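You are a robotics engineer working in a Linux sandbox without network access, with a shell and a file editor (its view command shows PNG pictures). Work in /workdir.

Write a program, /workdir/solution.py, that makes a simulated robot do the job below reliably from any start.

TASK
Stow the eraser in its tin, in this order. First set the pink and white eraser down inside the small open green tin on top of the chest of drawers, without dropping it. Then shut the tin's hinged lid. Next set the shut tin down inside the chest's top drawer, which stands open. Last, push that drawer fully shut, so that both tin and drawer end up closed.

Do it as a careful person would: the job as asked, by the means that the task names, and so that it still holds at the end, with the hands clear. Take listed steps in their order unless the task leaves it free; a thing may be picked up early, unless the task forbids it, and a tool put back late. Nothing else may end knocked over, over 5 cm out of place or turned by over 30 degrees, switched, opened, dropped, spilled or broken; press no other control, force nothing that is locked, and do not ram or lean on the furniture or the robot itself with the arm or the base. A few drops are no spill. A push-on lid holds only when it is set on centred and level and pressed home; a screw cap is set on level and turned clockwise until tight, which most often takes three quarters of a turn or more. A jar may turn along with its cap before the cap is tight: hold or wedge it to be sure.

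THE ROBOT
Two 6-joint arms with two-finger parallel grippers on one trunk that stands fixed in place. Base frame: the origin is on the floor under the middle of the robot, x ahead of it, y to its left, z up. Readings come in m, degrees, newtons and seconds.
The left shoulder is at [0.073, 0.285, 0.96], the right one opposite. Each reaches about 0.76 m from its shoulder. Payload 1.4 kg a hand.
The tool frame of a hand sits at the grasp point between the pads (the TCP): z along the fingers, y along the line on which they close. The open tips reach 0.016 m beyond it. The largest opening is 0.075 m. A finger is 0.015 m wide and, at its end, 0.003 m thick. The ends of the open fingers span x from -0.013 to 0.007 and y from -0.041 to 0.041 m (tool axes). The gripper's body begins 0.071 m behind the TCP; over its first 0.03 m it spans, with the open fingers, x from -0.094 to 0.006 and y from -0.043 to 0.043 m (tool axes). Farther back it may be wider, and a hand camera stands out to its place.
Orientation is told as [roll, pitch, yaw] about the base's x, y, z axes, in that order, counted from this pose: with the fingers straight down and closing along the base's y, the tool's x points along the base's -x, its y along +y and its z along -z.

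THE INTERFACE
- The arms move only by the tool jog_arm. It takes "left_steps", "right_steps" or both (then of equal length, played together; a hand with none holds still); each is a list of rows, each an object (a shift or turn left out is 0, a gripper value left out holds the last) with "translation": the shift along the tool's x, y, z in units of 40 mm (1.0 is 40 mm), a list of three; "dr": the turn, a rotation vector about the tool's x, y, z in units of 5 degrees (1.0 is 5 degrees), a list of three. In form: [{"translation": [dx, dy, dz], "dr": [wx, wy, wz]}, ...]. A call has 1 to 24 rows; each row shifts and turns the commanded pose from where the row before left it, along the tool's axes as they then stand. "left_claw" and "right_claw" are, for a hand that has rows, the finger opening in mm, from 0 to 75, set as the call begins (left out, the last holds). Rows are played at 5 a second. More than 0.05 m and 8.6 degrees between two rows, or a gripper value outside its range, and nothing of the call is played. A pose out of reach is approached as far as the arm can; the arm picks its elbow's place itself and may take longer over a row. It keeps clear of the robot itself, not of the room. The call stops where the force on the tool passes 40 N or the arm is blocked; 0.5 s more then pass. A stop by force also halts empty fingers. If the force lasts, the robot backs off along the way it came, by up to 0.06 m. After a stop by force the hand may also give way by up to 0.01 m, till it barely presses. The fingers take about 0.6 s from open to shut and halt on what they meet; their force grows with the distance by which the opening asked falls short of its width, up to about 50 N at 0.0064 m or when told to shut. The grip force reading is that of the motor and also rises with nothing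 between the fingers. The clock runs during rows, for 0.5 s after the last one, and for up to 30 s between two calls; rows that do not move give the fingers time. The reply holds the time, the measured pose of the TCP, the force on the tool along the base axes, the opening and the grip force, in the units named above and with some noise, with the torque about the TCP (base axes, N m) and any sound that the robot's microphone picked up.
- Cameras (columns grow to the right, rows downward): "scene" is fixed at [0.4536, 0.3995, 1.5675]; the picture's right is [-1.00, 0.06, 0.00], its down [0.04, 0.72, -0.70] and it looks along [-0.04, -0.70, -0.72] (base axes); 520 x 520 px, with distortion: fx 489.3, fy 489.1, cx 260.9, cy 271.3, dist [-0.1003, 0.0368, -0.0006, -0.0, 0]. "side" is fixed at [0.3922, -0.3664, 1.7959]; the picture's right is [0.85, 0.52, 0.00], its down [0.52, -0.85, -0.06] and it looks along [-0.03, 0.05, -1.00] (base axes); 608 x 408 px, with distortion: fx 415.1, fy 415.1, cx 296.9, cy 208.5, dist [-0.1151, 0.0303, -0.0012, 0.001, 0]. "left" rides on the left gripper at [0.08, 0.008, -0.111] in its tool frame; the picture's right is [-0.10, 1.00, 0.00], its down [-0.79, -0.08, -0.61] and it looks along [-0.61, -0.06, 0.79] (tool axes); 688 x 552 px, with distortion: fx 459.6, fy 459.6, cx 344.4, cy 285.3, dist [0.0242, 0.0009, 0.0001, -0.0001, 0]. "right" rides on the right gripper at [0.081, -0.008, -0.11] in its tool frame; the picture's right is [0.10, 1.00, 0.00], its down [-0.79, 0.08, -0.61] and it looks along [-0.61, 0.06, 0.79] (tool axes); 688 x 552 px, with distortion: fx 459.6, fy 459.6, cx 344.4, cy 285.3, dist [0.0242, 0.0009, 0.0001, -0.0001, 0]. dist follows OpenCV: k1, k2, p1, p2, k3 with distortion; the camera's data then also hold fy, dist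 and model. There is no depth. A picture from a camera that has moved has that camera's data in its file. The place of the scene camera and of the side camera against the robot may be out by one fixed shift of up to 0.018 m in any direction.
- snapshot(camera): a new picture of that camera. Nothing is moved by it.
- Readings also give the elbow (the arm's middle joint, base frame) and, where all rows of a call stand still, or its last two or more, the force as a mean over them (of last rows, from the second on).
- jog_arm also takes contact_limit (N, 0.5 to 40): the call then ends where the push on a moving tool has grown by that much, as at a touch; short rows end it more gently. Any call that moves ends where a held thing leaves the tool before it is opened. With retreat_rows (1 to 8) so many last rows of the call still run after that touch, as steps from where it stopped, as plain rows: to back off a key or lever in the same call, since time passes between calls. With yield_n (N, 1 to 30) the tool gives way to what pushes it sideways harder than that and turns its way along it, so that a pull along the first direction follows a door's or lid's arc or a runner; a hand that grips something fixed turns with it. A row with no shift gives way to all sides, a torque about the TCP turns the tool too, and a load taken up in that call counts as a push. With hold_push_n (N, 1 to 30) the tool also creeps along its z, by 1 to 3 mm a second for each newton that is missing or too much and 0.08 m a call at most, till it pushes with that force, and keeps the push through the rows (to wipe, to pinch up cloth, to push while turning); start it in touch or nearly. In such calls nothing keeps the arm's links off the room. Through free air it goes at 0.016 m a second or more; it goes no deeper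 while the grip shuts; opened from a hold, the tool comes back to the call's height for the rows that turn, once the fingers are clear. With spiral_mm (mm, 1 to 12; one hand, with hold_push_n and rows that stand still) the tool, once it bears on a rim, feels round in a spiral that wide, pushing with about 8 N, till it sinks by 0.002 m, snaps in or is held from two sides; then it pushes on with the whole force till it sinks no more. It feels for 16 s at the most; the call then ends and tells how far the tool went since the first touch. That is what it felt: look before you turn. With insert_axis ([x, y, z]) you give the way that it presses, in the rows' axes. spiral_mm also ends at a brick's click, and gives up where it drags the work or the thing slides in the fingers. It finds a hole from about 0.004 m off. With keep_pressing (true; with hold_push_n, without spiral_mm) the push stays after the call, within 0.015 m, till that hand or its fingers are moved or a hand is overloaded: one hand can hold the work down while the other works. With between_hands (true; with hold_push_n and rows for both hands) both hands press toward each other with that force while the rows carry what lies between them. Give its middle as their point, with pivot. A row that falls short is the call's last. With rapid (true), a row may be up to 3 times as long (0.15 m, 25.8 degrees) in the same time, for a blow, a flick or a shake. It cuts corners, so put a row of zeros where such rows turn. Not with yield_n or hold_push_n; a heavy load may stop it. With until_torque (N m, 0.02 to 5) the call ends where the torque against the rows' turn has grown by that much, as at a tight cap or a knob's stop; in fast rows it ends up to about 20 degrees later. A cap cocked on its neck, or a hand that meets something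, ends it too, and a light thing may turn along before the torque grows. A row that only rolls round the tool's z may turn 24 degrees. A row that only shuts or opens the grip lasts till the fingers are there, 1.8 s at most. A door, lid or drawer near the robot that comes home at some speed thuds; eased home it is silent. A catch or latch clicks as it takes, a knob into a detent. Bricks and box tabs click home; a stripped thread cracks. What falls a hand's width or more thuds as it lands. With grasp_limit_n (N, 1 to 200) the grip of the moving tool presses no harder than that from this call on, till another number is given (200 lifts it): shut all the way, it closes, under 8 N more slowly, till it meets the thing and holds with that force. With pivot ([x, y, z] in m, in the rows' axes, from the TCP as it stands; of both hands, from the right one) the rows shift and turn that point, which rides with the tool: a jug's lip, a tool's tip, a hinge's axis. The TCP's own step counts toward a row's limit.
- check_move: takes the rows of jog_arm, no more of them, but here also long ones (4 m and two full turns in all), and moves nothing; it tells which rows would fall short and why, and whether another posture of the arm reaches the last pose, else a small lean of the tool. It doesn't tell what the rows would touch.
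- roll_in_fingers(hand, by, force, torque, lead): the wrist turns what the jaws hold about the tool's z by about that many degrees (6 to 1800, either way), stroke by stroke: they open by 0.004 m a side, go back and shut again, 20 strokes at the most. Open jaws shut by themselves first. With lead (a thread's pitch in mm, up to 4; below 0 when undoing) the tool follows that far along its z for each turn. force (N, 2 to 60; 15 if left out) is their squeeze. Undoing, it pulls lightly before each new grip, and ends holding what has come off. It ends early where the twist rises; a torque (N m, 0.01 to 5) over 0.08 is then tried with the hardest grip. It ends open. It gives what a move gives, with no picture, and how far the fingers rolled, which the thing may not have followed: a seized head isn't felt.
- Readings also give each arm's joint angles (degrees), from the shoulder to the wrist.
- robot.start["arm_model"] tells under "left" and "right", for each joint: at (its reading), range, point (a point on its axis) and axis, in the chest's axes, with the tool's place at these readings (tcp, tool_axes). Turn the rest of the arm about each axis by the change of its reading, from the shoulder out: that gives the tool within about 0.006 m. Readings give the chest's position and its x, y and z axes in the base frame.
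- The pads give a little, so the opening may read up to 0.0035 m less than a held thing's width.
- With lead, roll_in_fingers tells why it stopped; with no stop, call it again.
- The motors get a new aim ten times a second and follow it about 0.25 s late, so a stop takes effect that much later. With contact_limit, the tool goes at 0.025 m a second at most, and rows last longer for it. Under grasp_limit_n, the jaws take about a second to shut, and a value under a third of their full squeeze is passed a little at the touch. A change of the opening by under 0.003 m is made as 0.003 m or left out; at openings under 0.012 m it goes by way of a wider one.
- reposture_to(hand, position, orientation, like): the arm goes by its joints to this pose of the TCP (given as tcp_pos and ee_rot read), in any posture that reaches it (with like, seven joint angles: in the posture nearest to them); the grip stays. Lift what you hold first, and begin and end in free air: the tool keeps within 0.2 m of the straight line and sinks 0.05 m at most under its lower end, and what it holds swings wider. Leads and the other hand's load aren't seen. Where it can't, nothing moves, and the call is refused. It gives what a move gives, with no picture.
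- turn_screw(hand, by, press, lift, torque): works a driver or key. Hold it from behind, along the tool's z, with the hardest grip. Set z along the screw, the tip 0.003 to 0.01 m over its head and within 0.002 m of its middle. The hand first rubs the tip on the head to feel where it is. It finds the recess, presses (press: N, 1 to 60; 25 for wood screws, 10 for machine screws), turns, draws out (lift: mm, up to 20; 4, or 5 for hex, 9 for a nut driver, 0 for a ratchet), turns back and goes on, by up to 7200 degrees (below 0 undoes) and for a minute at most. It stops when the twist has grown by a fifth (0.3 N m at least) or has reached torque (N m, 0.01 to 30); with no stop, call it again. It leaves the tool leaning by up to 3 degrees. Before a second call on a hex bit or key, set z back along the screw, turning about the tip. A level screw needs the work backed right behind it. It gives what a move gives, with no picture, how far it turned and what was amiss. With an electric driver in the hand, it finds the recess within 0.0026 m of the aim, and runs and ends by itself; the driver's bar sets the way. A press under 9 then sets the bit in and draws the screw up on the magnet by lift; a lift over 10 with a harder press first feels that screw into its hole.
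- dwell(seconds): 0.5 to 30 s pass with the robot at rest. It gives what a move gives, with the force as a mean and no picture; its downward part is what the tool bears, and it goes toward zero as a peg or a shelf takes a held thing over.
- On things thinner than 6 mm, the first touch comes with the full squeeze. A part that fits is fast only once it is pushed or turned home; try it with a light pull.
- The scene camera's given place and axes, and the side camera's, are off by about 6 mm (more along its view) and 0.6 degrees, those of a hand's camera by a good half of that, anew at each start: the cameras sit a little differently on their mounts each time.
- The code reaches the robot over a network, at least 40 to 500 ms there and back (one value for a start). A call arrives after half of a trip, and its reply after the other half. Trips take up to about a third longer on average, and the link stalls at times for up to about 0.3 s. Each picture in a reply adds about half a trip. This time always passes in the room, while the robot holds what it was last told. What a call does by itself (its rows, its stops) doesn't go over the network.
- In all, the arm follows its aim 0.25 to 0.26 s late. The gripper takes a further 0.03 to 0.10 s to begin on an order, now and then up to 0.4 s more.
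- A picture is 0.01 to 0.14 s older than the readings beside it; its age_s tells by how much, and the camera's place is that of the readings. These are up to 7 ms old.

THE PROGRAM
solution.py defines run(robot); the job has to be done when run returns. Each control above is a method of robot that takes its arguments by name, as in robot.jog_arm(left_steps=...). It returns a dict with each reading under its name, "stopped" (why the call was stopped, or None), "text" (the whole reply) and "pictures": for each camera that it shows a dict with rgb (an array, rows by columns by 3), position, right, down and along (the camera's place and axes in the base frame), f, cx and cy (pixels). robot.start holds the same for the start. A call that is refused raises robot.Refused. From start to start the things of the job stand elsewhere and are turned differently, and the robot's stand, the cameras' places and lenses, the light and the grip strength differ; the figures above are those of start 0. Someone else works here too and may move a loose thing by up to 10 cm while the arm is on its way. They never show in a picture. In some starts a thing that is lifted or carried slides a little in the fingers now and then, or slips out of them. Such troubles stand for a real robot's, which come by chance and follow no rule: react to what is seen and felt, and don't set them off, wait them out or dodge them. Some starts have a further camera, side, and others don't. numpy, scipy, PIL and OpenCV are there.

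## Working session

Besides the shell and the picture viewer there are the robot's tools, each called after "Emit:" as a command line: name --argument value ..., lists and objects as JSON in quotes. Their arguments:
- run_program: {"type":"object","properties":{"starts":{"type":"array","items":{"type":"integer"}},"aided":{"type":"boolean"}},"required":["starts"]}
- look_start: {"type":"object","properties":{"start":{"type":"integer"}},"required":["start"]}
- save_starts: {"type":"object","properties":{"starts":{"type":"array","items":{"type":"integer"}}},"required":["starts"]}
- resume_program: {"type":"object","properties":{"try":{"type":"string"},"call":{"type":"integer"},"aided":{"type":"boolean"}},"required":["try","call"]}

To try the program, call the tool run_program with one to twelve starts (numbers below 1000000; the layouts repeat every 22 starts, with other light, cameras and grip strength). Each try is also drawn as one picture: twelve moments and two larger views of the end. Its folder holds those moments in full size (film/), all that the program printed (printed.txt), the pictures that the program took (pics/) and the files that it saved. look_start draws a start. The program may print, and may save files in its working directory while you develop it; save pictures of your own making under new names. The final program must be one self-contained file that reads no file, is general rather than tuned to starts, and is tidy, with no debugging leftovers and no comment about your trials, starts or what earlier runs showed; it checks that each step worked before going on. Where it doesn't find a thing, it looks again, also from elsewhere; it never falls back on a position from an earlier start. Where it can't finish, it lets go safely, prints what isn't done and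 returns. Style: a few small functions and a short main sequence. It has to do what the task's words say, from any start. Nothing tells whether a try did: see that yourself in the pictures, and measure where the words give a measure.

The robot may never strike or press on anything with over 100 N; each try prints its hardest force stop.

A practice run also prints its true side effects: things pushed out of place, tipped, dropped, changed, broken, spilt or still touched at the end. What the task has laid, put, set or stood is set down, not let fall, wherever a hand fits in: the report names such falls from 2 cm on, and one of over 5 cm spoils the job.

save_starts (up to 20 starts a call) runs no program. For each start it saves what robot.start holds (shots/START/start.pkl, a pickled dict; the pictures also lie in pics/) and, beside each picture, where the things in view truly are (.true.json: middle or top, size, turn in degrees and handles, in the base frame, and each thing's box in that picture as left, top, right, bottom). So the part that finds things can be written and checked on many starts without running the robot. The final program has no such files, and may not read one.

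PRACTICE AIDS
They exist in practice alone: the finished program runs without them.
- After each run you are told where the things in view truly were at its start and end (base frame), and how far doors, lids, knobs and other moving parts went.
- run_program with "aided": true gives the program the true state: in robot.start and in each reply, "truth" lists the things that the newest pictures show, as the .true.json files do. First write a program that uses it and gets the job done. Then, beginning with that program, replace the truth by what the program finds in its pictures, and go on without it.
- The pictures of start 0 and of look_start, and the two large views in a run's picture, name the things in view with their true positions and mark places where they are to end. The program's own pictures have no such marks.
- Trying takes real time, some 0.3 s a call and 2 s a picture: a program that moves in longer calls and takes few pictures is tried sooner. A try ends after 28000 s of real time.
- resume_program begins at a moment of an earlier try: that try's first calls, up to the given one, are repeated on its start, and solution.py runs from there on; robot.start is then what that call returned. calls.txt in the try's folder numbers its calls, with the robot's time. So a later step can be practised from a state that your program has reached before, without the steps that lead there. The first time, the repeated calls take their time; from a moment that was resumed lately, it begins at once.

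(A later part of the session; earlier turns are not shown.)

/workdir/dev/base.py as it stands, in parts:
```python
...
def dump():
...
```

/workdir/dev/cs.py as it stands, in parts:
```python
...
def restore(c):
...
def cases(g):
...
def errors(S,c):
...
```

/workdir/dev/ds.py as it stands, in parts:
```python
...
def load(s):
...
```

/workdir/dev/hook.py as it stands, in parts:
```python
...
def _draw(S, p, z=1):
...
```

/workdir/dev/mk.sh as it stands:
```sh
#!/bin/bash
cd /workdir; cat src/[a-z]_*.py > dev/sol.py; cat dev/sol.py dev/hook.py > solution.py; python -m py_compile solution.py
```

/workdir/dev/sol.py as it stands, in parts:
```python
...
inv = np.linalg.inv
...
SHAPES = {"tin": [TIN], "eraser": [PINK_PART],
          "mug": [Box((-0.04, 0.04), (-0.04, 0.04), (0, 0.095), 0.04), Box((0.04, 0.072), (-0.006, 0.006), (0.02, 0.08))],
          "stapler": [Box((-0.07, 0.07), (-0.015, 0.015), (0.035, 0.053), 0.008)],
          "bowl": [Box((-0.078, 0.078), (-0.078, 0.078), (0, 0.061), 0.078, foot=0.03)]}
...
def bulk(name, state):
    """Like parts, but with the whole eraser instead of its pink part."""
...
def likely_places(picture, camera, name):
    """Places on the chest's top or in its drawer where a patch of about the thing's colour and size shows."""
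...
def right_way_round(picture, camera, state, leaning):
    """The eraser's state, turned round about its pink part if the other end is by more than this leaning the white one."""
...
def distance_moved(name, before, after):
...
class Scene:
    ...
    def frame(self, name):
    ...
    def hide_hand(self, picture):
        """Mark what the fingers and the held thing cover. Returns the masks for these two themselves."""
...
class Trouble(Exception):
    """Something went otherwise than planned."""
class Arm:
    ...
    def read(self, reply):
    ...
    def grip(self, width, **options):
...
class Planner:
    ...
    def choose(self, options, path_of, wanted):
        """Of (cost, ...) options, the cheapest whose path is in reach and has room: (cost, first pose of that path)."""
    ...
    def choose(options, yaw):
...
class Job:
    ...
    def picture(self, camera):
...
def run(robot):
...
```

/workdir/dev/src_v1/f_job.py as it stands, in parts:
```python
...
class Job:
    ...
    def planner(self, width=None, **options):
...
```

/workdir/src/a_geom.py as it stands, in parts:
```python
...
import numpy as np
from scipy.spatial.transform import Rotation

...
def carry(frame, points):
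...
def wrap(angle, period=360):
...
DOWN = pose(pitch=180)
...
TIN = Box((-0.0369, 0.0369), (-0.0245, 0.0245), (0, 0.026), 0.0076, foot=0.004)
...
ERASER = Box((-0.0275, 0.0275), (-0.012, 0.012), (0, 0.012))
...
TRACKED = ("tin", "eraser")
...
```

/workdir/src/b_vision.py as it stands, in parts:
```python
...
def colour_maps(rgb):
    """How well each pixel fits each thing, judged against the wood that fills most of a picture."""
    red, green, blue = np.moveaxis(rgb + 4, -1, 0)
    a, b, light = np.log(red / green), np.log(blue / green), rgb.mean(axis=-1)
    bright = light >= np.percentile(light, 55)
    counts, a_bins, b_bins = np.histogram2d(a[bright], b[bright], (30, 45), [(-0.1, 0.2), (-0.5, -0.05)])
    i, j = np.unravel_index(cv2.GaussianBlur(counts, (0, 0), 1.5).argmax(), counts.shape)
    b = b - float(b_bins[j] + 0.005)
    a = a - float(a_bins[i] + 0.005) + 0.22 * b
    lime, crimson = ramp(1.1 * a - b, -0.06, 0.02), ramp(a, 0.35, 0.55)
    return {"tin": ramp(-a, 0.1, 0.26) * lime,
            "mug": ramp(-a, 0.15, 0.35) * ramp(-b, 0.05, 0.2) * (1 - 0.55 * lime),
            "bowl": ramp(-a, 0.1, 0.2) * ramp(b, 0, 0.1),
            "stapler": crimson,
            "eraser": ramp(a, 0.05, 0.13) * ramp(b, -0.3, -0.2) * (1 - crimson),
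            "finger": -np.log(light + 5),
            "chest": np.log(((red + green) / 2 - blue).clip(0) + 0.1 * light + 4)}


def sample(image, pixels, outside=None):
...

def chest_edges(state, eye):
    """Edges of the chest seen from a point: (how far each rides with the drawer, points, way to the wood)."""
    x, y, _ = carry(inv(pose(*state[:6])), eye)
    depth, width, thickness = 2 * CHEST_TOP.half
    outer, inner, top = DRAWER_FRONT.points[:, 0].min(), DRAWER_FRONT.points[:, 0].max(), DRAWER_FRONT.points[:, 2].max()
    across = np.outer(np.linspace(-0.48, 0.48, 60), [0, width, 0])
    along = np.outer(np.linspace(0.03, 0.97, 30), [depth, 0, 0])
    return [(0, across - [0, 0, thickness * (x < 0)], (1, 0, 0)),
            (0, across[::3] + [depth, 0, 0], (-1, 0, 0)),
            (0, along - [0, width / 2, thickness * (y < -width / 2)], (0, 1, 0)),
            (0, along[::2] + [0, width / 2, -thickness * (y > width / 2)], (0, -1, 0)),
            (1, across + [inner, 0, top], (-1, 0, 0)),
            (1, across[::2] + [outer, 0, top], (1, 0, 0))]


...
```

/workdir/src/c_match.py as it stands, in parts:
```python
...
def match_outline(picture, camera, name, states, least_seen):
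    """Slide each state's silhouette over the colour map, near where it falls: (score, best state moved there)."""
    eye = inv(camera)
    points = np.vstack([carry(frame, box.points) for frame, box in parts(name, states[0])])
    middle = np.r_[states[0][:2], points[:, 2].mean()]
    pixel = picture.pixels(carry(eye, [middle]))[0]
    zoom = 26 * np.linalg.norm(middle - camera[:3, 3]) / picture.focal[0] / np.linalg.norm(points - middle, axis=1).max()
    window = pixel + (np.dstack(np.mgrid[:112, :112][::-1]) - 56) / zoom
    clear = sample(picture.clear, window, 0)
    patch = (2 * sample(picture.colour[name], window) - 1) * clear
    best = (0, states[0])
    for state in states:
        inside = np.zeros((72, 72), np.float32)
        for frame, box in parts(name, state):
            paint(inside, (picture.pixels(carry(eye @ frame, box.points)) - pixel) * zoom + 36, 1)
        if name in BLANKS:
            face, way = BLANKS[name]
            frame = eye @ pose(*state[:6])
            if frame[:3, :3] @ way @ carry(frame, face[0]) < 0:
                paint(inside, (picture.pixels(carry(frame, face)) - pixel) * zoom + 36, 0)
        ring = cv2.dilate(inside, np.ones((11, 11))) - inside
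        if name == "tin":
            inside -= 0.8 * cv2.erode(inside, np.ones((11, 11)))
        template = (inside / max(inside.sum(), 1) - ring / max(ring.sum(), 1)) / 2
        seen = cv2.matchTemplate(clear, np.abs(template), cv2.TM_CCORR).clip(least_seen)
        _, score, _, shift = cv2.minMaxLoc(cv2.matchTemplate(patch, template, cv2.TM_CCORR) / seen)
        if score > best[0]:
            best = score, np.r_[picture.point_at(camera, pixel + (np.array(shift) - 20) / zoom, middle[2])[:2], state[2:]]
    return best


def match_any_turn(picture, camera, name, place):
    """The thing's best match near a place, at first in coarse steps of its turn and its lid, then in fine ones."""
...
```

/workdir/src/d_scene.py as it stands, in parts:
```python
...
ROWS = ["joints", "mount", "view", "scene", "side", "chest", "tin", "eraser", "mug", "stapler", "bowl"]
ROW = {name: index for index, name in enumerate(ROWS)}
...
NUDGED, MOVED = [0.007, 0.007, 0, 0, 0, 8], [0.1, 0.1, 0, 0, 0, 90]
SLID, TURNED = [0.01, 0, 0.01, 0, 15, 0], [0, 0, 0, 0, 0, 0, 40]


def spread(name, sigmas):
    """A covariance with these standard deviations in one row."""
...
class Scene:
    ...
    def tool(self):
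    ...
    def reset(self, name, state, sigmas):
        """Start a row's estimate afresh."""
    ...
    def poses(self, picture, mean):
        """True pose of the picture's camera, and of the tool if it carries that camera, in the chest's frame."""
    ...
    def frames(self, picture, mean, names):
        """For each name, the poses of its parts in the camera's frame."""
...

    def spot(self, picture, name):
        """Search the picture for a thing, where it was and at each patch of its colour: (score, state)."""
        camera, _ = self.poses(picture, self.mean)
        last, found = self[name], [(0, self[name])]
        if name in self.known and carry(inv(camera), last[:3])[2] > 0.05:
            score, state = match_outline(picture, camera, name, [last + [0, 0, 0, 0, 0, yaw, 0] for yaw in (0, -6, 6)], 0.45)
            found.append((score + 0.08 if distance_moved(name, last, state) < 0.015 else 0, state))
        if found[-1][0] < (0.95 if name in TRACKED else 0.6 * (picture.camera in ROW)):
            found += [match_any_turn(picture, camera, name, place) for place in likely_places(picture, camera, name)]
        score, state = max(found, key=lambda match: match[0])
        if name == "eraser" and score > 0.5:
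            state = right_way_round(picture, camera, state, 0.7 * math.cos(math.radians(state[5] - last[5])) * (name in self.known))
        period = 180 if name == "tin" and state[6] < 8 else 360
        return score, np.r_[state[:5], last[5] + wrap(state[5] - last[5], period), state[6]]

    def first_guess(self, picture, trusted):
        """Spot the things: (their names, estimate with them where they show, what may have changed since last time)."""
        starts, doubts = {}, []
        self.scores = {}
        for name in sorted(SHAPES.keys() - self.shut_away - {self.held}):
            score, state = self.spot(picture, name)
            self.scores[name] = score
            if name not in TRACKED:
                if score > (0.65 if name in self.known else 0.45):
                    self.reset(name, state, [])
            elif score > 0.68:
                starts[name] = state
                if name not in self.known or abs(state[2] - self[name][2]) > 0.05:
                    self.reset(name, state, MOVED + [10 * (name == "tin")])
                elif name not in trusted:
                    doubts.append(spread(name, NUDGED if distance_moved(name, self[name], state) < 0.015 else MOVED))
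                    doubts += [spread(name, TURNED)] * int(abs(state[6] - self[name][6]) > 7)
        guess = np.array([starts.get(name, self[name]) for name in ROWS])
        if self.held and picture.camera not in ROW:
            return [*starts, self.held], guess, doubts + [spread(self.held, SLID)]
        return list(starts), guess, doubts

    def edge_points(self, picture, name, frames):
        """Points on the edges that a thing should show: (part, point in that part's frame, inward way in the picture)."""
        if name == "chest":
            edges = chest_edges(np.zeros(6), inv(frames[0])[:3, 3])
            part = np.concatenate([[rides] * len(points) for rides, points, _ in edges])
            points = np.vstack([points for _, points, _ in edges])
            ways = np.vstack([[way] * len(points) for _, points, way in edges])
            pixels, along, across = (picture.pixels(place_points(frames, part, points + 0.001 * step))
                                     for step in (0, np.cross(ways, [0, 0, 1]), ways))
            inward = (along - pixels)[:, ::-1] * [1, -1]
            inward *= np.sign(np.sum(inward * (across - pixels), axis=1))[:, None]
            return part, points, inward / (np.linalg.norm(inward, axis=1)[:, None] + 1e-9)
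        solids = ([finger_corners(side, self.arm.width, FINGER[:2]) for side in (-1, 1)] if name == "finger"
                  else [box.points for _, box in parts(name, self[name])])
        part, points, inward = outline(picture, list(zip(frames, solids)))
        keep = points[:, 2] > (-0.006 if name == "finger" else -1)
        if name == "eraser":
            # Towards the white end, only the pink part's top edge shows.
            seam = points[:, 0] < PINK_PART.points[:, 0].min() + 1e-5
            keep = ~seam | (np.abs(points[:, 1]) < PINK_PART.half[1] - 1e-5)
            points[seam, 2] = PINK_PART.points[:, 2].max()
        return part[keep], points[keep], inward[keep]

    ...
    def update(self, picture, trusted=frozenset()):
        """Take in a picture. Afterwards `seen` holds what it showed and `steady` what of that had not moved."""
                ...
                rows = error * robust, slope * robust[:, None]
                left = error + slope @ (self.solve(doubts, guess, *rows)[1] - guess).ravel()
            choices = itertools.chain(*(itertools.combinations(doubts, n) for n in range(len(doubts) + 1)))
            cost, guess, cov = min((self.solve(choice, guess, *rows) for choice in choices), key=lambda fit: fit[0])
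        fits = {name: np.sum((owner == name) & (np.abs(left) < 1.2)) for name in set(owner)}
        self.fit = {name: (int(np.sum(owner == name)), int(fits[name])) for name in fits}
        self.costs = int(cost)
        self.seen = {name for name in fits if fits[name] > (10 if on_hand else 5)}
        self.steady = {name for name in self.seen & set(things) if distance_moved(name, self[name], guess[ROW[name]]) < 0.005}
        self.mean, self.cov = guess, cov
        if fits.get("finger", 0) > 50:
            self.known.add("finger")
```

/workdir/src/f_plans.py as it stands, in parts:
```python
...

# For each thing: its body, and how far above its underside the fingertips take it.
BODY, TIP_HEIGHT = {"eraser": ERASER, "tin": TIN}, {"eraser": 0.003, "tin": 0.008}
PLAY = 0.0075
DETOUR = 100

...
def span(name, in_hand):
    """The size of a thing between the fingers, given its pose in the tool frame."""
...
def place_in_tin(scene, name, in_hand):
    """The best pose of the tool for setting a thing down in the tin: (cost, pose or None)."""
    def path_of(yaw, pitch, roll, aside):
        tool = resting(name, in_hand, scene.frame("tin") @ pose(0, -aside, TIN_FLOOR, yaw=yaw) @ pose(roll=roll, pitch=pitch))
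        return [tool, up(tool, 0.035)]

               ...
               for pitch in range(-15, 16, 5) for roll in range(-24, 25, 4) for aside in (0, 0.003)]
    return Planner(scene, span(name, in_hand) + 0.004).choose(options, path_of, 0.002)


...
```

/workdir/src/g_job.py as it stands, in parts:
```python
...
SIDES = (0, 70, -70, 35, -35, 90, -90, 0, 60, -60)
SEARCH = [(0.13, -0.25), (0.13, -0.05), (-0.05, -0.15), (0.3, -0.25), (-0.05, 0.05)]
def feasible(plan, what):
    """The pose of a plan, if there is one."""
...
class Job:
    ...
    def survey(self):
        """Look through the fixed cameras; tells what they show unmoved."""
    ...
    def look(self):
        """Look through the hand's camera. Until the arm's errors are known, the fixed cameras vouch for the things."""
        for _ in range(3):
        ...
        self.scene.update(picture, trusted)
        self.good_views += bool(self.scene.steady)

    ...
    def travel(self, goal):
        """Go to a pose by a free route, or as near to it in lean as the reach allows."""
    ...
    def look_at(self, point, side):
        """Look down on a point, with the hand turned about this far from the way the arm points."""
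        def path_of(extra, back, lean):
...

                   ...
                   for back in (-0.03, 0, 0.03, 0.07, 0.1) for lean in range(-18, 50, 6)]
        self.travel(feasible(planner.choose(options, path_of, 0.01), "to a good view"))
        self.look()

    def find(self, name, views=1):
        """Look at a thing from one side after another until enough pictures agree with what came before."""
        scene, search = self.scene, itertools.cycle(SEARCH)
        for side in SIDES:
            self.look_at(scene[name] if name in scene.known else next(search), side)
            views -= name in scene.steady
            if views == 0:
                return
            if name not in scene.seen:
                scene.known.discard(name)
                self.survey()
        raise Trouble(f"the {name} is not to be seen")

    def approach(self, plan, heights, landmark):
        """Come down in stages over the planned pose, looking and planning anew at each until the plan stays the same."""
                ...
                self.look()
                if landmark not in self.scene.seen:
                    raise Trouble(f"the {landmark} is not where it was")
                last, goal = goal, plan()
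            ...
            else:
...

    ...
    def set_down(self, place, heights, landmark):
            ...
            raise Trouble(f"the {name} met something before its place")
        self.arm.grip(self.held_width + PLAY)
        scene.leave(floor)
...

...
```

```bash
cd /workdir && python - <<'E'
p='src/b_vision.py';s=open(p).read()
a=s.index('    a, b, light = np.log(red');b=s.index('    lime, crimson')
s=s[:a]+'''    b, light = np.log(blue / green), rgb.mean(axis=-1)
    a = np.log(red / green) + 0.22 * b
    bright = light >= np.percentile(light, 55)
    counts, a_bins, b_bins = np.histogram2d(a[bright], b[bright], (35, 45), [(-0.2, 0.15), (-0.5, -0.05)],
                                            weights=np.exp(-10 * a[bright]))
    i, j = np.unravel_index(cv2.GaussianBlur(counts, (0, 0), 1.5).argmax(), counts.shape)
    a, b = a - float(a_bins[i] + 0.005), b - float(b_bins[j] + 0.005)
'''+s[b:]
s=s.replace('judged against the wood that fills most of a picture."""','judged against the wood: the commonest bright colour that is not pink."""')
s=s.replace('def chest_edges(state, eye):','def chest_edges(state, eye, count=60):').replace('np.linspace(-0.48, 0.48, 60)','np.linspace(-0.48, 0.48, count)').replace('np.linspace(0.03, 0.97, 30)','np.linspace(0.03, 0.97, count // 2)')
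open(p,'w').write(s)
p='src/d_scene.py';s=open(p).read()
s=s.replace("edges = chest_edges(np.zeros(6), inv(frames[0])[:3, 3])","edges = chest_edges(np.zeros(6), inv(frames[0])[:3, 3], 60 if picture.camera in ROW else 120)")
open(p,'w').write(s)
E
dev/mk.sh; cat > /tmp/pf.py <<'E'
import sys,cProfile,pstats; sys.path.insert(0,'dev')
from cs import *
C=[c for c in cases('010_start7') if c['n'] in (10,11,17)]
def f():
  for c in C:
    S,p=restore(c);cam,_=S.poses(p,S.mean);print(c['cam'],{n:len(list(likely_places(p,cam,n))) for n in SHAPES});S.update(p,c['trusted']);print(S.scores)
cProfile.run('f()','/tmp/prof');pstats.Stats('/tmp/prof').sort_stats('tottime').print_stats(12)
E
python /tmp/pf.py | cut -c1-170 | grep -v '^$'; grep -h -B1 'GRIP.*pick_up 0.0' runs/010*/log.txt | grep MOV | sed 's/.*MOV \(stow_[a-z]*\).*err/\1/;s/F.*//' | sort | tr '\n' ' '
```

```text
scene {'tin': 2, 'eraser': 12, 'mug': 1, 'stapler': 2, 'bowl': 1}
{'bowl': 0.8676347303390503, 'eraser': 0.9237956571578979, 'mug': 0.87575115442276, 'stapler': 0.8437946605682373, 'tin': 0.4551010596752167}
side {'tin': 4, 'eraser': 3, 'mug': 1, 'stapler': 2, 'bowl': 1}
{'bowl': 0.8453519511222839, 'eraser': 0.8938726353645324, 'mug': 0.15786440670490265, 'stapler': 0.9707733559608459, 'tin': 0.2997349798679352}
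right {'tin': 1, 'eraser': 1, 'mug': 1, 'stapler': 0, 'bowl': 0}
{'bowl': 0, 'eraser': 1.0118414330482484, 'mug': 0, 'stapler': 0.08, 'tin': 0.9326814579963684}
Fri Dec 25 10:40:16 2026    /tmp/prof
         474437 function calls (474296 primitive calls) in 16.972 seconds
   Ordered by: internal time
   List reduced from 357 to 12 due to restriction <12>
   ncalls  tottime  percall  cumtime  percall filename:lineno(function)
     2480   14.341    0.006   14.341    0.006 {matchTemplate}
     3759    0.269    0.000    0.449    0.000 /workdir/dev/sol.py:186(pixels)
       41    0.246    0.006   15.546    0.379 /workdir/dev/sol.py:293(match_outline)
     2187    0.100    0.000    0.192    0.000 /workdir/dev/sol.py:106(parts)
     5308    0.076    0.000    0.076    0.000 {method 'reduce' of 'numpy.ufunc' objects}
     1901    0.073    0.000    0.073    0.000 {undistortPoints}
    29950    0.070    0.000    0.070    0.000 {built-in method numpy.array}
     1901    0.062    0.000    0.245    0.000 /workdir/dev/sol.py:195(point_at)
stow_eraser [ 0.1  1.8 -1.3]  stow_eraser [ 0.2 -0.3 -0.6]  stow_eraser [ 0.7 -0.4  0.3]  stow_eraser [ 1.1  0.5 -0.4]  stow_eraser [ 1.2  0.9 -1.4]  stow_eraser [-0.3 -0.5 -0.4]  stow_eraser [-0.5  0.6 -1.9]  stow_eraser [-0.8 -0.6  2.3]  stow_eraser [-1.4 -0.2 -2.2]  stow_eraser [-1.5 -0.4 -1.3]  stow_eraser [-1.5 -0.8 -0.6]  stow_eraser [-2.9  0.6 -1. ]  stow_eraser [2.5 0.  3. ]  stow_tin [ 1.9 -0.8  2.8]  stow_tin [ 2.3 -1.2  0.9]  stow_tin [-0.   1.4  1.3]  stow_tin [-0.1  0.2 -0.8]  stow_tin [-0.8 -0.1 -4.6]  stow_tin [-0.8 -0.4 -1.2]  stow_tin [-0.8 -0.4 -3.4]  stow_tin [-1.1 -0.6 -0.6]  stow_tin [-2.1 -3.  -3.1]  stow_tin [2.  0.3 4.2]  
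```

```bash
cd /workdir && python - <<'E'
p='src/a_geom.py';s=open(p).read()
s=s.replace("from scipy.spatial","from scipy.fft import irfft2, rfft2\nfrom scipy.spatial")
open(p,'w').write(s)
p='src/c_match.py';s=open(p).read()
s=s.replace("    patch = (2 * sample(picture.colour[name], window) - 1) * clear\n","    spectra = rfft2([(2 * sample(picture.colour[name], window) - 1) * clear, clear])\n")
s=s.replace('''        seen = cv2.matchTemplate(clear, np.abs(template), cv2.TM_CCORR).clip(least_seen)
        _, score, _, shift = cv2.minMaxLoc(cv2.matchTemplate(patch, template, cv2.TM_CCORR) / seen)
''','''        match, seen = irfft2(spectra * rfft2([template, np.abs(template)], clear.shape).conj())[:, :41, :41]
        _, score, _, shift = cv2.minMaxLoc(match / seen.clip(least_seen))
''')
open(p,'w').write(s)
p='src/f_plans.py';s=open(p).read()
s=s.replace('''# For each thing: its body, and how far above its underside the fingertips take it.
BODY, TIP_HEIGHT = {"eraser": ERASER, "tin": TIN}, {"eraser": 0.003, "tin": 0.008}
PLAY = 0.0075
''','''# For each thing: its body, how far above its underside the fingertips take it, and how much wider they open to let go.
BODY = {"eraser": ERASER, "tin": TIN}
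TIP_HEIGHT = {"eraser": 0.004, "tin": 0.008}
PLAY = {"eraser": 0.0025, "tin": 0.007}
''')
s=s.replace("+ PLAY)","+ PLAY[name])").replace("+ PLAY,","+ PLAY[name],").replace("span(name, in_hand) + 0.004)","span(name, in_hand) + PLAY[name] + 0.0015)")
open(p,'w').write(s)
p='src/g_job.py';s=open(p).read()
s=s.replace("self.arm.grip(self.held_width + PLAY)","self.arm.grip(max(self.held_width + 0.001, span(name, DOWN @ scene.frame(name))) + PLAY[name])")
open(p,'w').write(s)
E
dev/mk.sh; python /tmp/pf.py | cut -c1-170 | grep -v '^$' | head -9
cat > /tmp/sc.py <<'E'
import sys; sys.path.insert(0,'dev')
from cs import *
rows=[]
for c in cases(sys.argv[1]):
    S,p=restore(c)
    if 'chest' not in S.known or c['run']=='010_start1' and c['n']>16:continue
    S.mean[:6]=c['after'][:6]
    if c['cam'] not in ROW:S.hide_hand(p)
    cam,_=S.poses(p,S.mean)
    for n in set(TRACKED)-S.shut_away-{S.held}:
        t=c['after'][ROW[n]];ok=n in c['T'] and np.linalg.norm(t[:2]-c['T'][n][:2])<.006
        if not ok:continue
        at=match_outline(p,cam,n,[t],.45) if carry(inv(cam),t[:3])[2]>.05 else (0,t);at=at[0]*(distance_moved(n,t,at[1])<.015)
        f=[match_any_turn(p,cam,n,pl) for pl in likely_places(p,cam,n)]
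        good=max([s for s,st in f if np.linalg.norm(st[:3]-t[:3])<.03 and (n=='eraser' or abs(wrap(st[5]-t[5],180))<15 and abs(st[6]-t[6])<30)]+[0])
        bad=max([(s,np.linalg.norm(st[:3]-t[:3])) for s,st in f if s!=good and not(np.linalg.norm(st[:3]-t[:3])<.03 and (n=='eraser' or abs(wrap(st[5]-t[5],180))<15 and abs(st[6]-t[6])<30))]+[(0,0)])
        rows.append((c['run'],c['n'],c['cam'],n,at,good,*bad))
pickle.dump(rows,open(sys.argv[2],'wb'))
E
export OMP_NUM_THREADS=1 OPENBLAS_NUM_THREADS=1; (python /tmp/sc.py '010*' /tmp/s1.pkl & python /tmp/sc.py '00[89]*' /tmp/s2.pkl; wait); cat > /tmp/sc2.py <<'E'
import pickle,numpy as np
np.set_printoptions(precision=2,suppress=True,linewidth=200)
R=pickle.load(open('/tmp/s1.pkl','rb'))+pickle.load(open('/tmp/s2.pkl','rb'))
for cam in('scene','side','right'):
  for n in('tin','eraser'):
    r=np.array([x[4:] for x in R if x[2:4]==(cam,n)]);bins=[0,.3,.4,.5,.6,.65,.7,.75,.8,.85,.9,1.1]
    print(cam,n,len(r),'at',np.histogram(r[:,0],bins)[0],'good',np.histogram(r[:,1],bins)[0],'bad',np.histogram(r[:,2],bins)[0])
print([(x[0][2:],x[1],x[2][:2],x[3][0],*np.round(x[4:],2).tolist()) for x in R if x[6]>.66 and x[6]>max(x[4]+.05,x[5])])
E
python /tmp/sc2.py
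```

```text
scene {'tin': 2, 'eraser': 12, 'mug': 1, 'stapler': 2, 'bowl': 1}
{'bowl': 0.8676346707344055, 'eraser': 0.9237955975532531, 'mug': 0.8757509756088256, 'stapler': 0.8437946009635925, 'tin': 0.4551010298728943}
side {'tin': 4, 'eraser': 3, 'mug': 1, 'stapler': 2, 'bowl': 1}
{'bowl': 0.8453518915176391, 'eraser': 0.8938726353645324, 'mug': 0.15786440670490265, 'stapler': 0.9707732367515564, 'tin': 0.2997349202632904}
right {'tin': 1, 'eraser': 1, 'mug': 1, 'stapler': 0, 'bowl': 0}
{'bowl': 0, 'eraser': 1.0118414926528931, 'mug': 0, 'stapler': 0.08, 'tin': 0.9326814579963684}
Fri Dec 25 10:40:49 2026    /tmp/prof
         585224 function calls (585075 primitive calls) in 3.295 seconds
   Ordered by: internal time
scene tin 70 at [ 4  6  0  3  3  5  5 14 18 12  0] good [ 8  6  0  3  0  7  4 11 19 12  0] bad [63  3  0  0  0  0  2  2  0  0  0]
scene eraser 64 at [11  3  1  0  1  2  1  2 27 13  3] good [ 6  0  1  8  0  0  1  5 23 17  3] bad [12  5  6 27  1  2 11  0  0  0  0]
side tin 70 at [38  2  1  1  0  3  3  1  7  7  7] good [44  0  0  0  0  1  4  3  5  9  4] bad [57  7  2  1  2  0  0  0  1  0  0]
side eraser 67 at [21  0  0  2  1  2  4 22 15  0  0] good [21  0  0  2  0  1  3 16 24  0  0] bad [18  7  1 19  6 16  0  0  0  0  0]
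right tin 462 at [ 76   4   9   7   3   3  22  30  24 128 156] good [164   4   3  11   4   7  16  33  30  68 122] bad [371  11   9  25  27  13   0   5   0   1   0]
right eraser 273 at [ 47   1   1   1   0   1   1   3   3  14 201] good [ 49   1   1   2   0   4   3   3   4   6 200] bad [196  13  26  20  13   5   0   0   0   0   0]
[('0_start11', 10, 'ri', 't', 0.65, 0.0, 0.88, 0.0), ('0_start3', 3, 'sc', 'e', 0.46, 0.55, 0.71, 0.58), ('8_start6', 3, 'ri', 'e', 0.0, 0.0, 0.66, 0.35), ('9_start4', 6, 'sc', 'e', 0.33, 0.47, 0.74, 0.5)]
```

```bash
cd /workdir && cat > /tmp/v.py <<'E'
import sys; sys.path.insert(0,'dev')
from cs import *
ims=[]
for a in sys.argv[1:]:
    r,n=a.split(':');c=[c for c in cases(r) if c['n']==int(n)][0];S,p=restore(c);S.update(p,c['trusted'])
    print(a,S.seen,S.steady,{k:round(v,2) for k,v in S.scores.items()},S.fit,S.costs,errors(S,c),S['tin'][6]);im=_draw(S,p);ims.append(cv2.resize(im,(int(im.shape[1]*400/im.shape[0]),400)))
cv2.imwrite('dev/m0.png',np.hstack(ims))
E
cp /tmp/v.py dev/v.py; python dev/v.py 010_start11:10 010_start3:3 010_start12:18 010_start8:27 | sed "s/np.str_//g"
```

```text
010_start11:10 {('tin'), ('chest')} {'tin'} {'bowl': 0, 'eraser': 0.5, 'mug': 0.08, 'stapler': 0, 'tin': 0.83} {('chest'): (28, 28), ('tin'): (44, 34)} 6  t[-0.3 -0.2  0. ] -0.4 67.15254970911533Traceback (most recent call last):
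  File "/workdir/dev/v.py", line 6, in <module>
    print(a,S.seen,S.steady,{k:round(v,2) for k,v in S.scores.items()},S.fit,S.costs,errors(S,c),S['tin'][6]);im=_draw(S,p);ims.append(cv2.resize(im,(int(im.shape[1]*400/im.shape[0]),400)))
                                                                                                                 ^^^^^
NameError: name '_draw' is not defined
```

View /workdir/dev/m0.png

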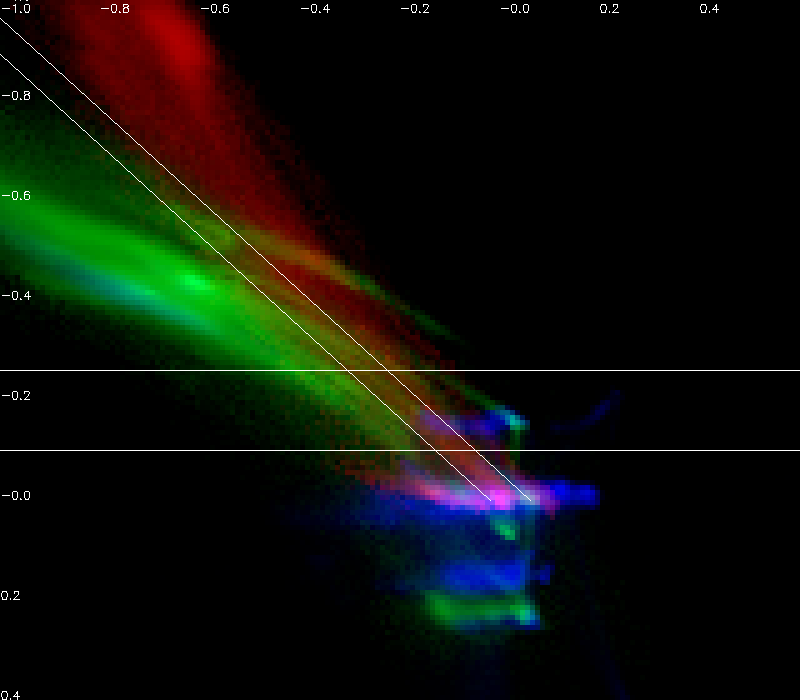

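```bash
cd /workdir && sed -i 's/^from cs import \*/from cs import *\nfrom cs import _draw/' dev/v.py; python dev/v.py 010_start11:10 010_start3:3 010_start12:18 010_start8:27 | sed "s/np.str_//g"; python dev/lg.py 010_start11 9-12 e m
```

```text
010_start11:10 {('chest'), ('tin')} {'tin'} {'bowl': 0, 'eraser': 0.5, 'mug': 0.08, 'stapler': 0, 'tin': 0.83} {('chest'): (28, 28), ('tin'): (44, 34)} 6  t[-0.3 -0.2  0. ] -0.4 67.15254970911533
010_start3:3 {('eraser'), ('chest'), ('tin')} set() {'bowl': 0.87, 'eraser': 0.71, 'mug': 0.81, 'stapler': 0.75, 'tin': 0.81} {('chest'): (164, 159), ('eraser'): (22, 22), ('tin'): (36, 31)} 69  t[ 0.2 -1.6  0. ] 1.0 e[153.8 560.7  -0. ] -124.8 80.47463480917463
010_start12:18 {('eraser'), ('chest'), ('tin')} {'eraser', 'tin'} {'bowl': 0, 'eraser': 1.03, 'mug': 0.08, 'stapler': 0.08, 'tin': 0.85} {('chest'): (22, 22), ('eraser'): (85, 82), ('tin'): (135, 114)} 26  t[-0.6 -2.4  0. ] -0.8 e[-0.5 -2.6  0.9] -0.3 105.02904808101125
010_start8:27 {('chest'), ('tin')} {'tin'} {'bowl': 0, 'mug': 0.08, 'stapler': 0.08} {('chest'): (18, 18), ('tin'): (50, 36)} 20  tH[-1.5 -0.6 -0.1] -0.2 0.25476607247780464
PIC 9 side ready>find>survey 9.5s seen c steady 0 c135/147 e0.31 t0.26
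   tin [152.6 -121.5 0.0|0.0 0.0 -152.0|67.0] er [103.5 -366.7 0.0|0.0 0.0 -101.6|0.0]
PIC 10 right ready>find 8.2s seen ct steady t 6 t33/43 c13/13 e0.50 t0.83
   tin [151.8 -121.5 0.0|0.0 0.0 -151.5|67.1] er [103.0 -366.7 0.0|0.0 0.0 -101.6|0.0]
PIC 11 right ready>find 8.6s seen et steady e 27 t179/191 c1/2 e28/29 e0.99 t0.93
   tin [151.8 -122.0 0.0|0.0 0.0 -151.3|105.2] er [102.9 -366.5 0.0|0.0 0.0 -101.2|0.0]
PIC 12 right ready>find 3.7s seen t steady t 4 t118/136 e0.13 t0.98
   tin [151.8 -122.1 0.0|0.0 0.0 -151.2|105.5] er [102.8 -366.5 0.0|0.0 0.0 -101.2|0.0]
GRIP eraser 46.0 w 46.0
```

View /workdir/dev/m0.png

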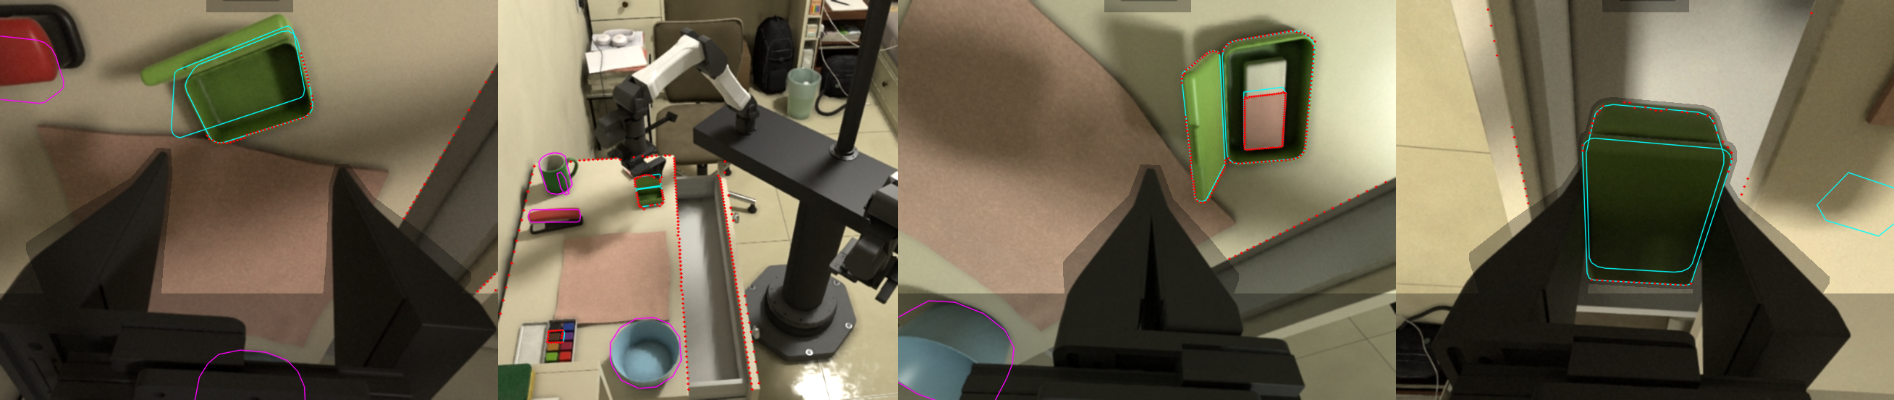

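```bash
cd /workdir && python - <<'E'
p='src/d_scene.py';s=open(p).read()
a=s.index('    def spot(');b=s.index('    def edge_points')
s=s[:a]+'''    def spot(self, picture, name):
        """The state in which a thing shows, where it was or at another patch of its colour; None if it does not show."""
        camera, _ = self.poses(picture, self.mean)
        last, known = self[name], name in self.known
        best, found = LEAST_SCORE[name], None
        self.scores[name] = 0
        if known and carry(inv(camera), last[:3])[2] > 0.05:
            score, state = match_outline(picture, camera, name, [last + [0, 0, 0, 0, 0, yaw, 0] for yaw in (0, -6, 6)], 0.45)
            if score > 0.58 and distance_moved(name, last, state) < 0.015:
                best, found = max(best, score + 0.08), state
                self.scores[name] = score
        if best < 0.95 and (name in TRACKED or picture.camera in ROW):
            for place in likely_places(picture, camera, name):
                if not known or math.dist(place[:2], last[:2]) < 0.2:
                    score, state = match_any_turn(picture, camera, name, place)
                    if score > best:
                        best, found = score, state
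                        self.scores[name] = -score
        if found is None:
            return None
        if name == "eraser":
            found = right_way_round(picture, camera, found, 0.7 * known * math.cos(math.radians(found[5] - last[5])))
        period = 180 if name == "tin" and found[6] < 8 else 360
        return np.r_[found[:5], last[5] + wrap(found[5] - last[5], period), found[6]]

    def first_guess(self, picture, trusted):
        """Spot the things: (their names, estimate with them where they show, what may have changed since last time)."""
        starts, doubts = {}, []
        self.scores = {}
        for name in sorted(SHAPES.keys() - self.shut_away - {self.held}):
            state = self.spot(picture, name)
            if state is None:
                continue
            if name not in TRACKED:
                self.reset(name, state, [])
                continue
            starts[name] = state
            if name not in self.known or abs(state[2] - self[name][2]) > 0.05:
                self.reset(name, state, MOVED + [10 * (name == "tin")])
            elif name not in trusted:
                doubts.append(spread(name, NUDGED if distance_moved(name, self[name], state) < 0.015 else MOVED))
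            if abs(state[6] - self[name][6]) > 7:
                doubts.append(spread(name, TURNED))
        guess = np.array([starts.get(name, self[name]) for name in ROWS])
        if self.held and picture.camera not in ROW:
            return [*starts, self.held], guess, doubts + [spread(self.held, SLID)]
        return list(starts), guess, doubts

'''+s[b:]
s=s.replace('''TURNED = [0.01, 0, 0.01, 0, 15, 0], [0, 0, 0, 0, 0, 0, 40]
''','''TURNED = [0.01, 0, 0.01, 0, 15, 0], [0, 0, 0, 0, 0, 0, 40]
# How well a thing has to match to be believed in a new place.
LEAST_SCORE = {"tin": 0.69, "eraser": 0.76, "mug": 0.55, "stapler": 0.55, "bowl": 0.55}
''')
s=s.replace("self.steady = {name for name in self.seen & set(things) if distance_moved(name, self[name], guess[ROW[name]]) < 0.005}","self.steady = self.seen - {name for name in things if distance_moved(name, self[name], guess[ROW[name]]) > 0.005}")
open(p,'w').write(s)
p='src/g_job.py';s=open(p).read()
s=s.replace("self.good_views += bool(self.scene.steady)",'self.good_views += "tin" in self.scene.steady')
s=s.replace('''"""Look down on a point, with the hand turned about this far from the way the arm points."""''','''"""Look down on a point, the hand turned about this far from the way the arm points; tells what was seen."""''')
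s=s.replace('''        self.travel(feasible(planner.choose(options, path_of, 0.01), "to a good view"))
        self.look()
''','''        view = planner.choose(options, path_of, 0.01)[1]
        if view is None:
            return set()
        self.travel(view)
        self.look()
        return self.scene.seen
''')
a=s.index('        scene, search = self.scene');b=s.index('        raise Trouble(f"the {name} is not to be seen")')
s=s[:a]+'''        scene, search = self.scene, itertools.cycle(SEARCH)
        for side in SIDES:
            if name not in scene.known:
                self.survey()
            if name not in scene.known or name not in self.look_at(scene[name], side):
                scene.known.discard(name)
                self.look_at(next(search), 0)
            elif name in scene.steady:
                views -= 1
                if views == 0:
                    return
'''+s[b:]
s=s.replace("                if landmark not in self.scene.seen:\n","                if landmark not in self.scene.seen and landmark not in self.survey():\n")
open(p,'w').write(s)
E
dev/mk.sh; export OMP_NUM_THREADS=1 OPENBLAS_NUM_THREADS=1; cat > dev/allc.py <<'E'
import sys; sys.path.insert(0,'dev')
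from cs import *
n=0;E=[]
for c in cases(sys.argv[1]):
    if c['run']=='010_start1' and c['n']>16:continue
    S,p=restore(c);S.update(p,c['trusted']);n+=1
    for a in TRACKED:
        if a in S.seen and a in c['T']:
            F=S.tool()@DOWN@S.frame(a) if S.held==a else S.frame(a);e=np.abs(carry(F,bulk(a,S[a])[0][1].centre)-c['T'][a][:3]).max()*1e3;E.append(e)
            if e>5:print(c['run'],c['n'],c['cam'],errors(S,c),{k:round(v,2) for k,v in S.scores.items() if k in TRACKED},flush=True)
print(n,len(E),np.percentile(E,[50,90,99]))
E
(python dev/allc.py '010*' >/tmp/a1 2>&1 & python dev/allc.py '00[89]*' > /tmp/a2 2>&1; wait); cat /tmp/a1 /tmp/a2 | cut -c1-170 | head -50
```

```text
010_start15 1 scene  t[0.5 8.1 0. ] -0.8 e[-14.6   4.7  -0. ] -109.0 {'eraser': -0.76, 'tin': -0.88}
010_start15 1 scene  t[0.5 8.1 0. ] -0.8 e[-14.6   4.7  -0. ] -109.0 {'eraser': -0.76, 'tin': -0.88}
010_start15 2 side  t[ 8.5 -6.3  0. ] -91.0 e[-0.2  3.1 -0. ] 0.8 {'eraser': -0.79, 'tin': -0.78}
010_start9 1 scene  t[ -0.2 -10.8   0. ] -0.2 e[ -1.5 -13.5  -0. ] -0.0 {'eraser': -0.92, 'tin': -0.89}
010_start9 1 scene  t[ -0.2 -10.8   0. ] -0.2 e[ -1.5 -13.5  -0. ] -0.0 {'eraser': -0.92, 'tin': -0.89}
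355 434 [1.2 2.7 7. ]
008_start4 28 side  t[-0.2  0.6  0. ] -0.9 e[158.2 474.2   0.9] -60.0 {'eraser': 0.59, 'tin': 0.69}
008_start4 34 side  t[-0.2  0.1  0. ] -0.9 e[-7.1  1.3  0.7] 1.7 {'eraser': 0.63, 'tin': 0.9}
009_start0 15 right  e[-20.3   6.6  -0. ] -180.0 {'eraser': -0.93, 'tin': 0}
009_start0 16 right  eH[-24.9   8.7  -2.8] -180.0 {'tin': 0}
009_start0 17 right  t[-0.2 -0.   0. ] 0.2 eH[-17.6 -19.5   1.2] 179.7 {'tin': 0.89}
009_start0 18 right  t[-0.3 -0.1  0. ] 0.1 eH[-16.4 -20.9   1.9] 179.4 {'tin': 0.92}
009_start0 19 right  t[-0.3 -0.1  0. ] 0.1 eH[-23.9  -9.6   0.1] 179.6 {'tin': 0.89}
009_start0 20 right  t[-0.1 -0.1  0. ] 0.2 eH[-16.5 -20.   -0.8] 179.4 {'tin': 0.89}
009_start0 21 right  t[-0.2 -0.1  0. ] 0.2 eH[-16.9 -20.2  -0.4] 179.3 {'tin': 0.91}
009_start0 22 right  t[-0.2 -0.1  0. ] -0.8 eH[-24.8 -10.2  -1.1] 179.7 {'tin': 0.91}
009_start0 23 right  t[-0.1 -0.   0. ] -0.9 eH[-26.6  -0.8  10.7] -179.8 {'tin': 0.86}
009_start0 24 right  t[-0.  0.  0.] -0.9 eH[-30.   -0.1  17.7] 180.0 {'tin': 0.87}
337 476 [ 1.   3.  24.1]
```

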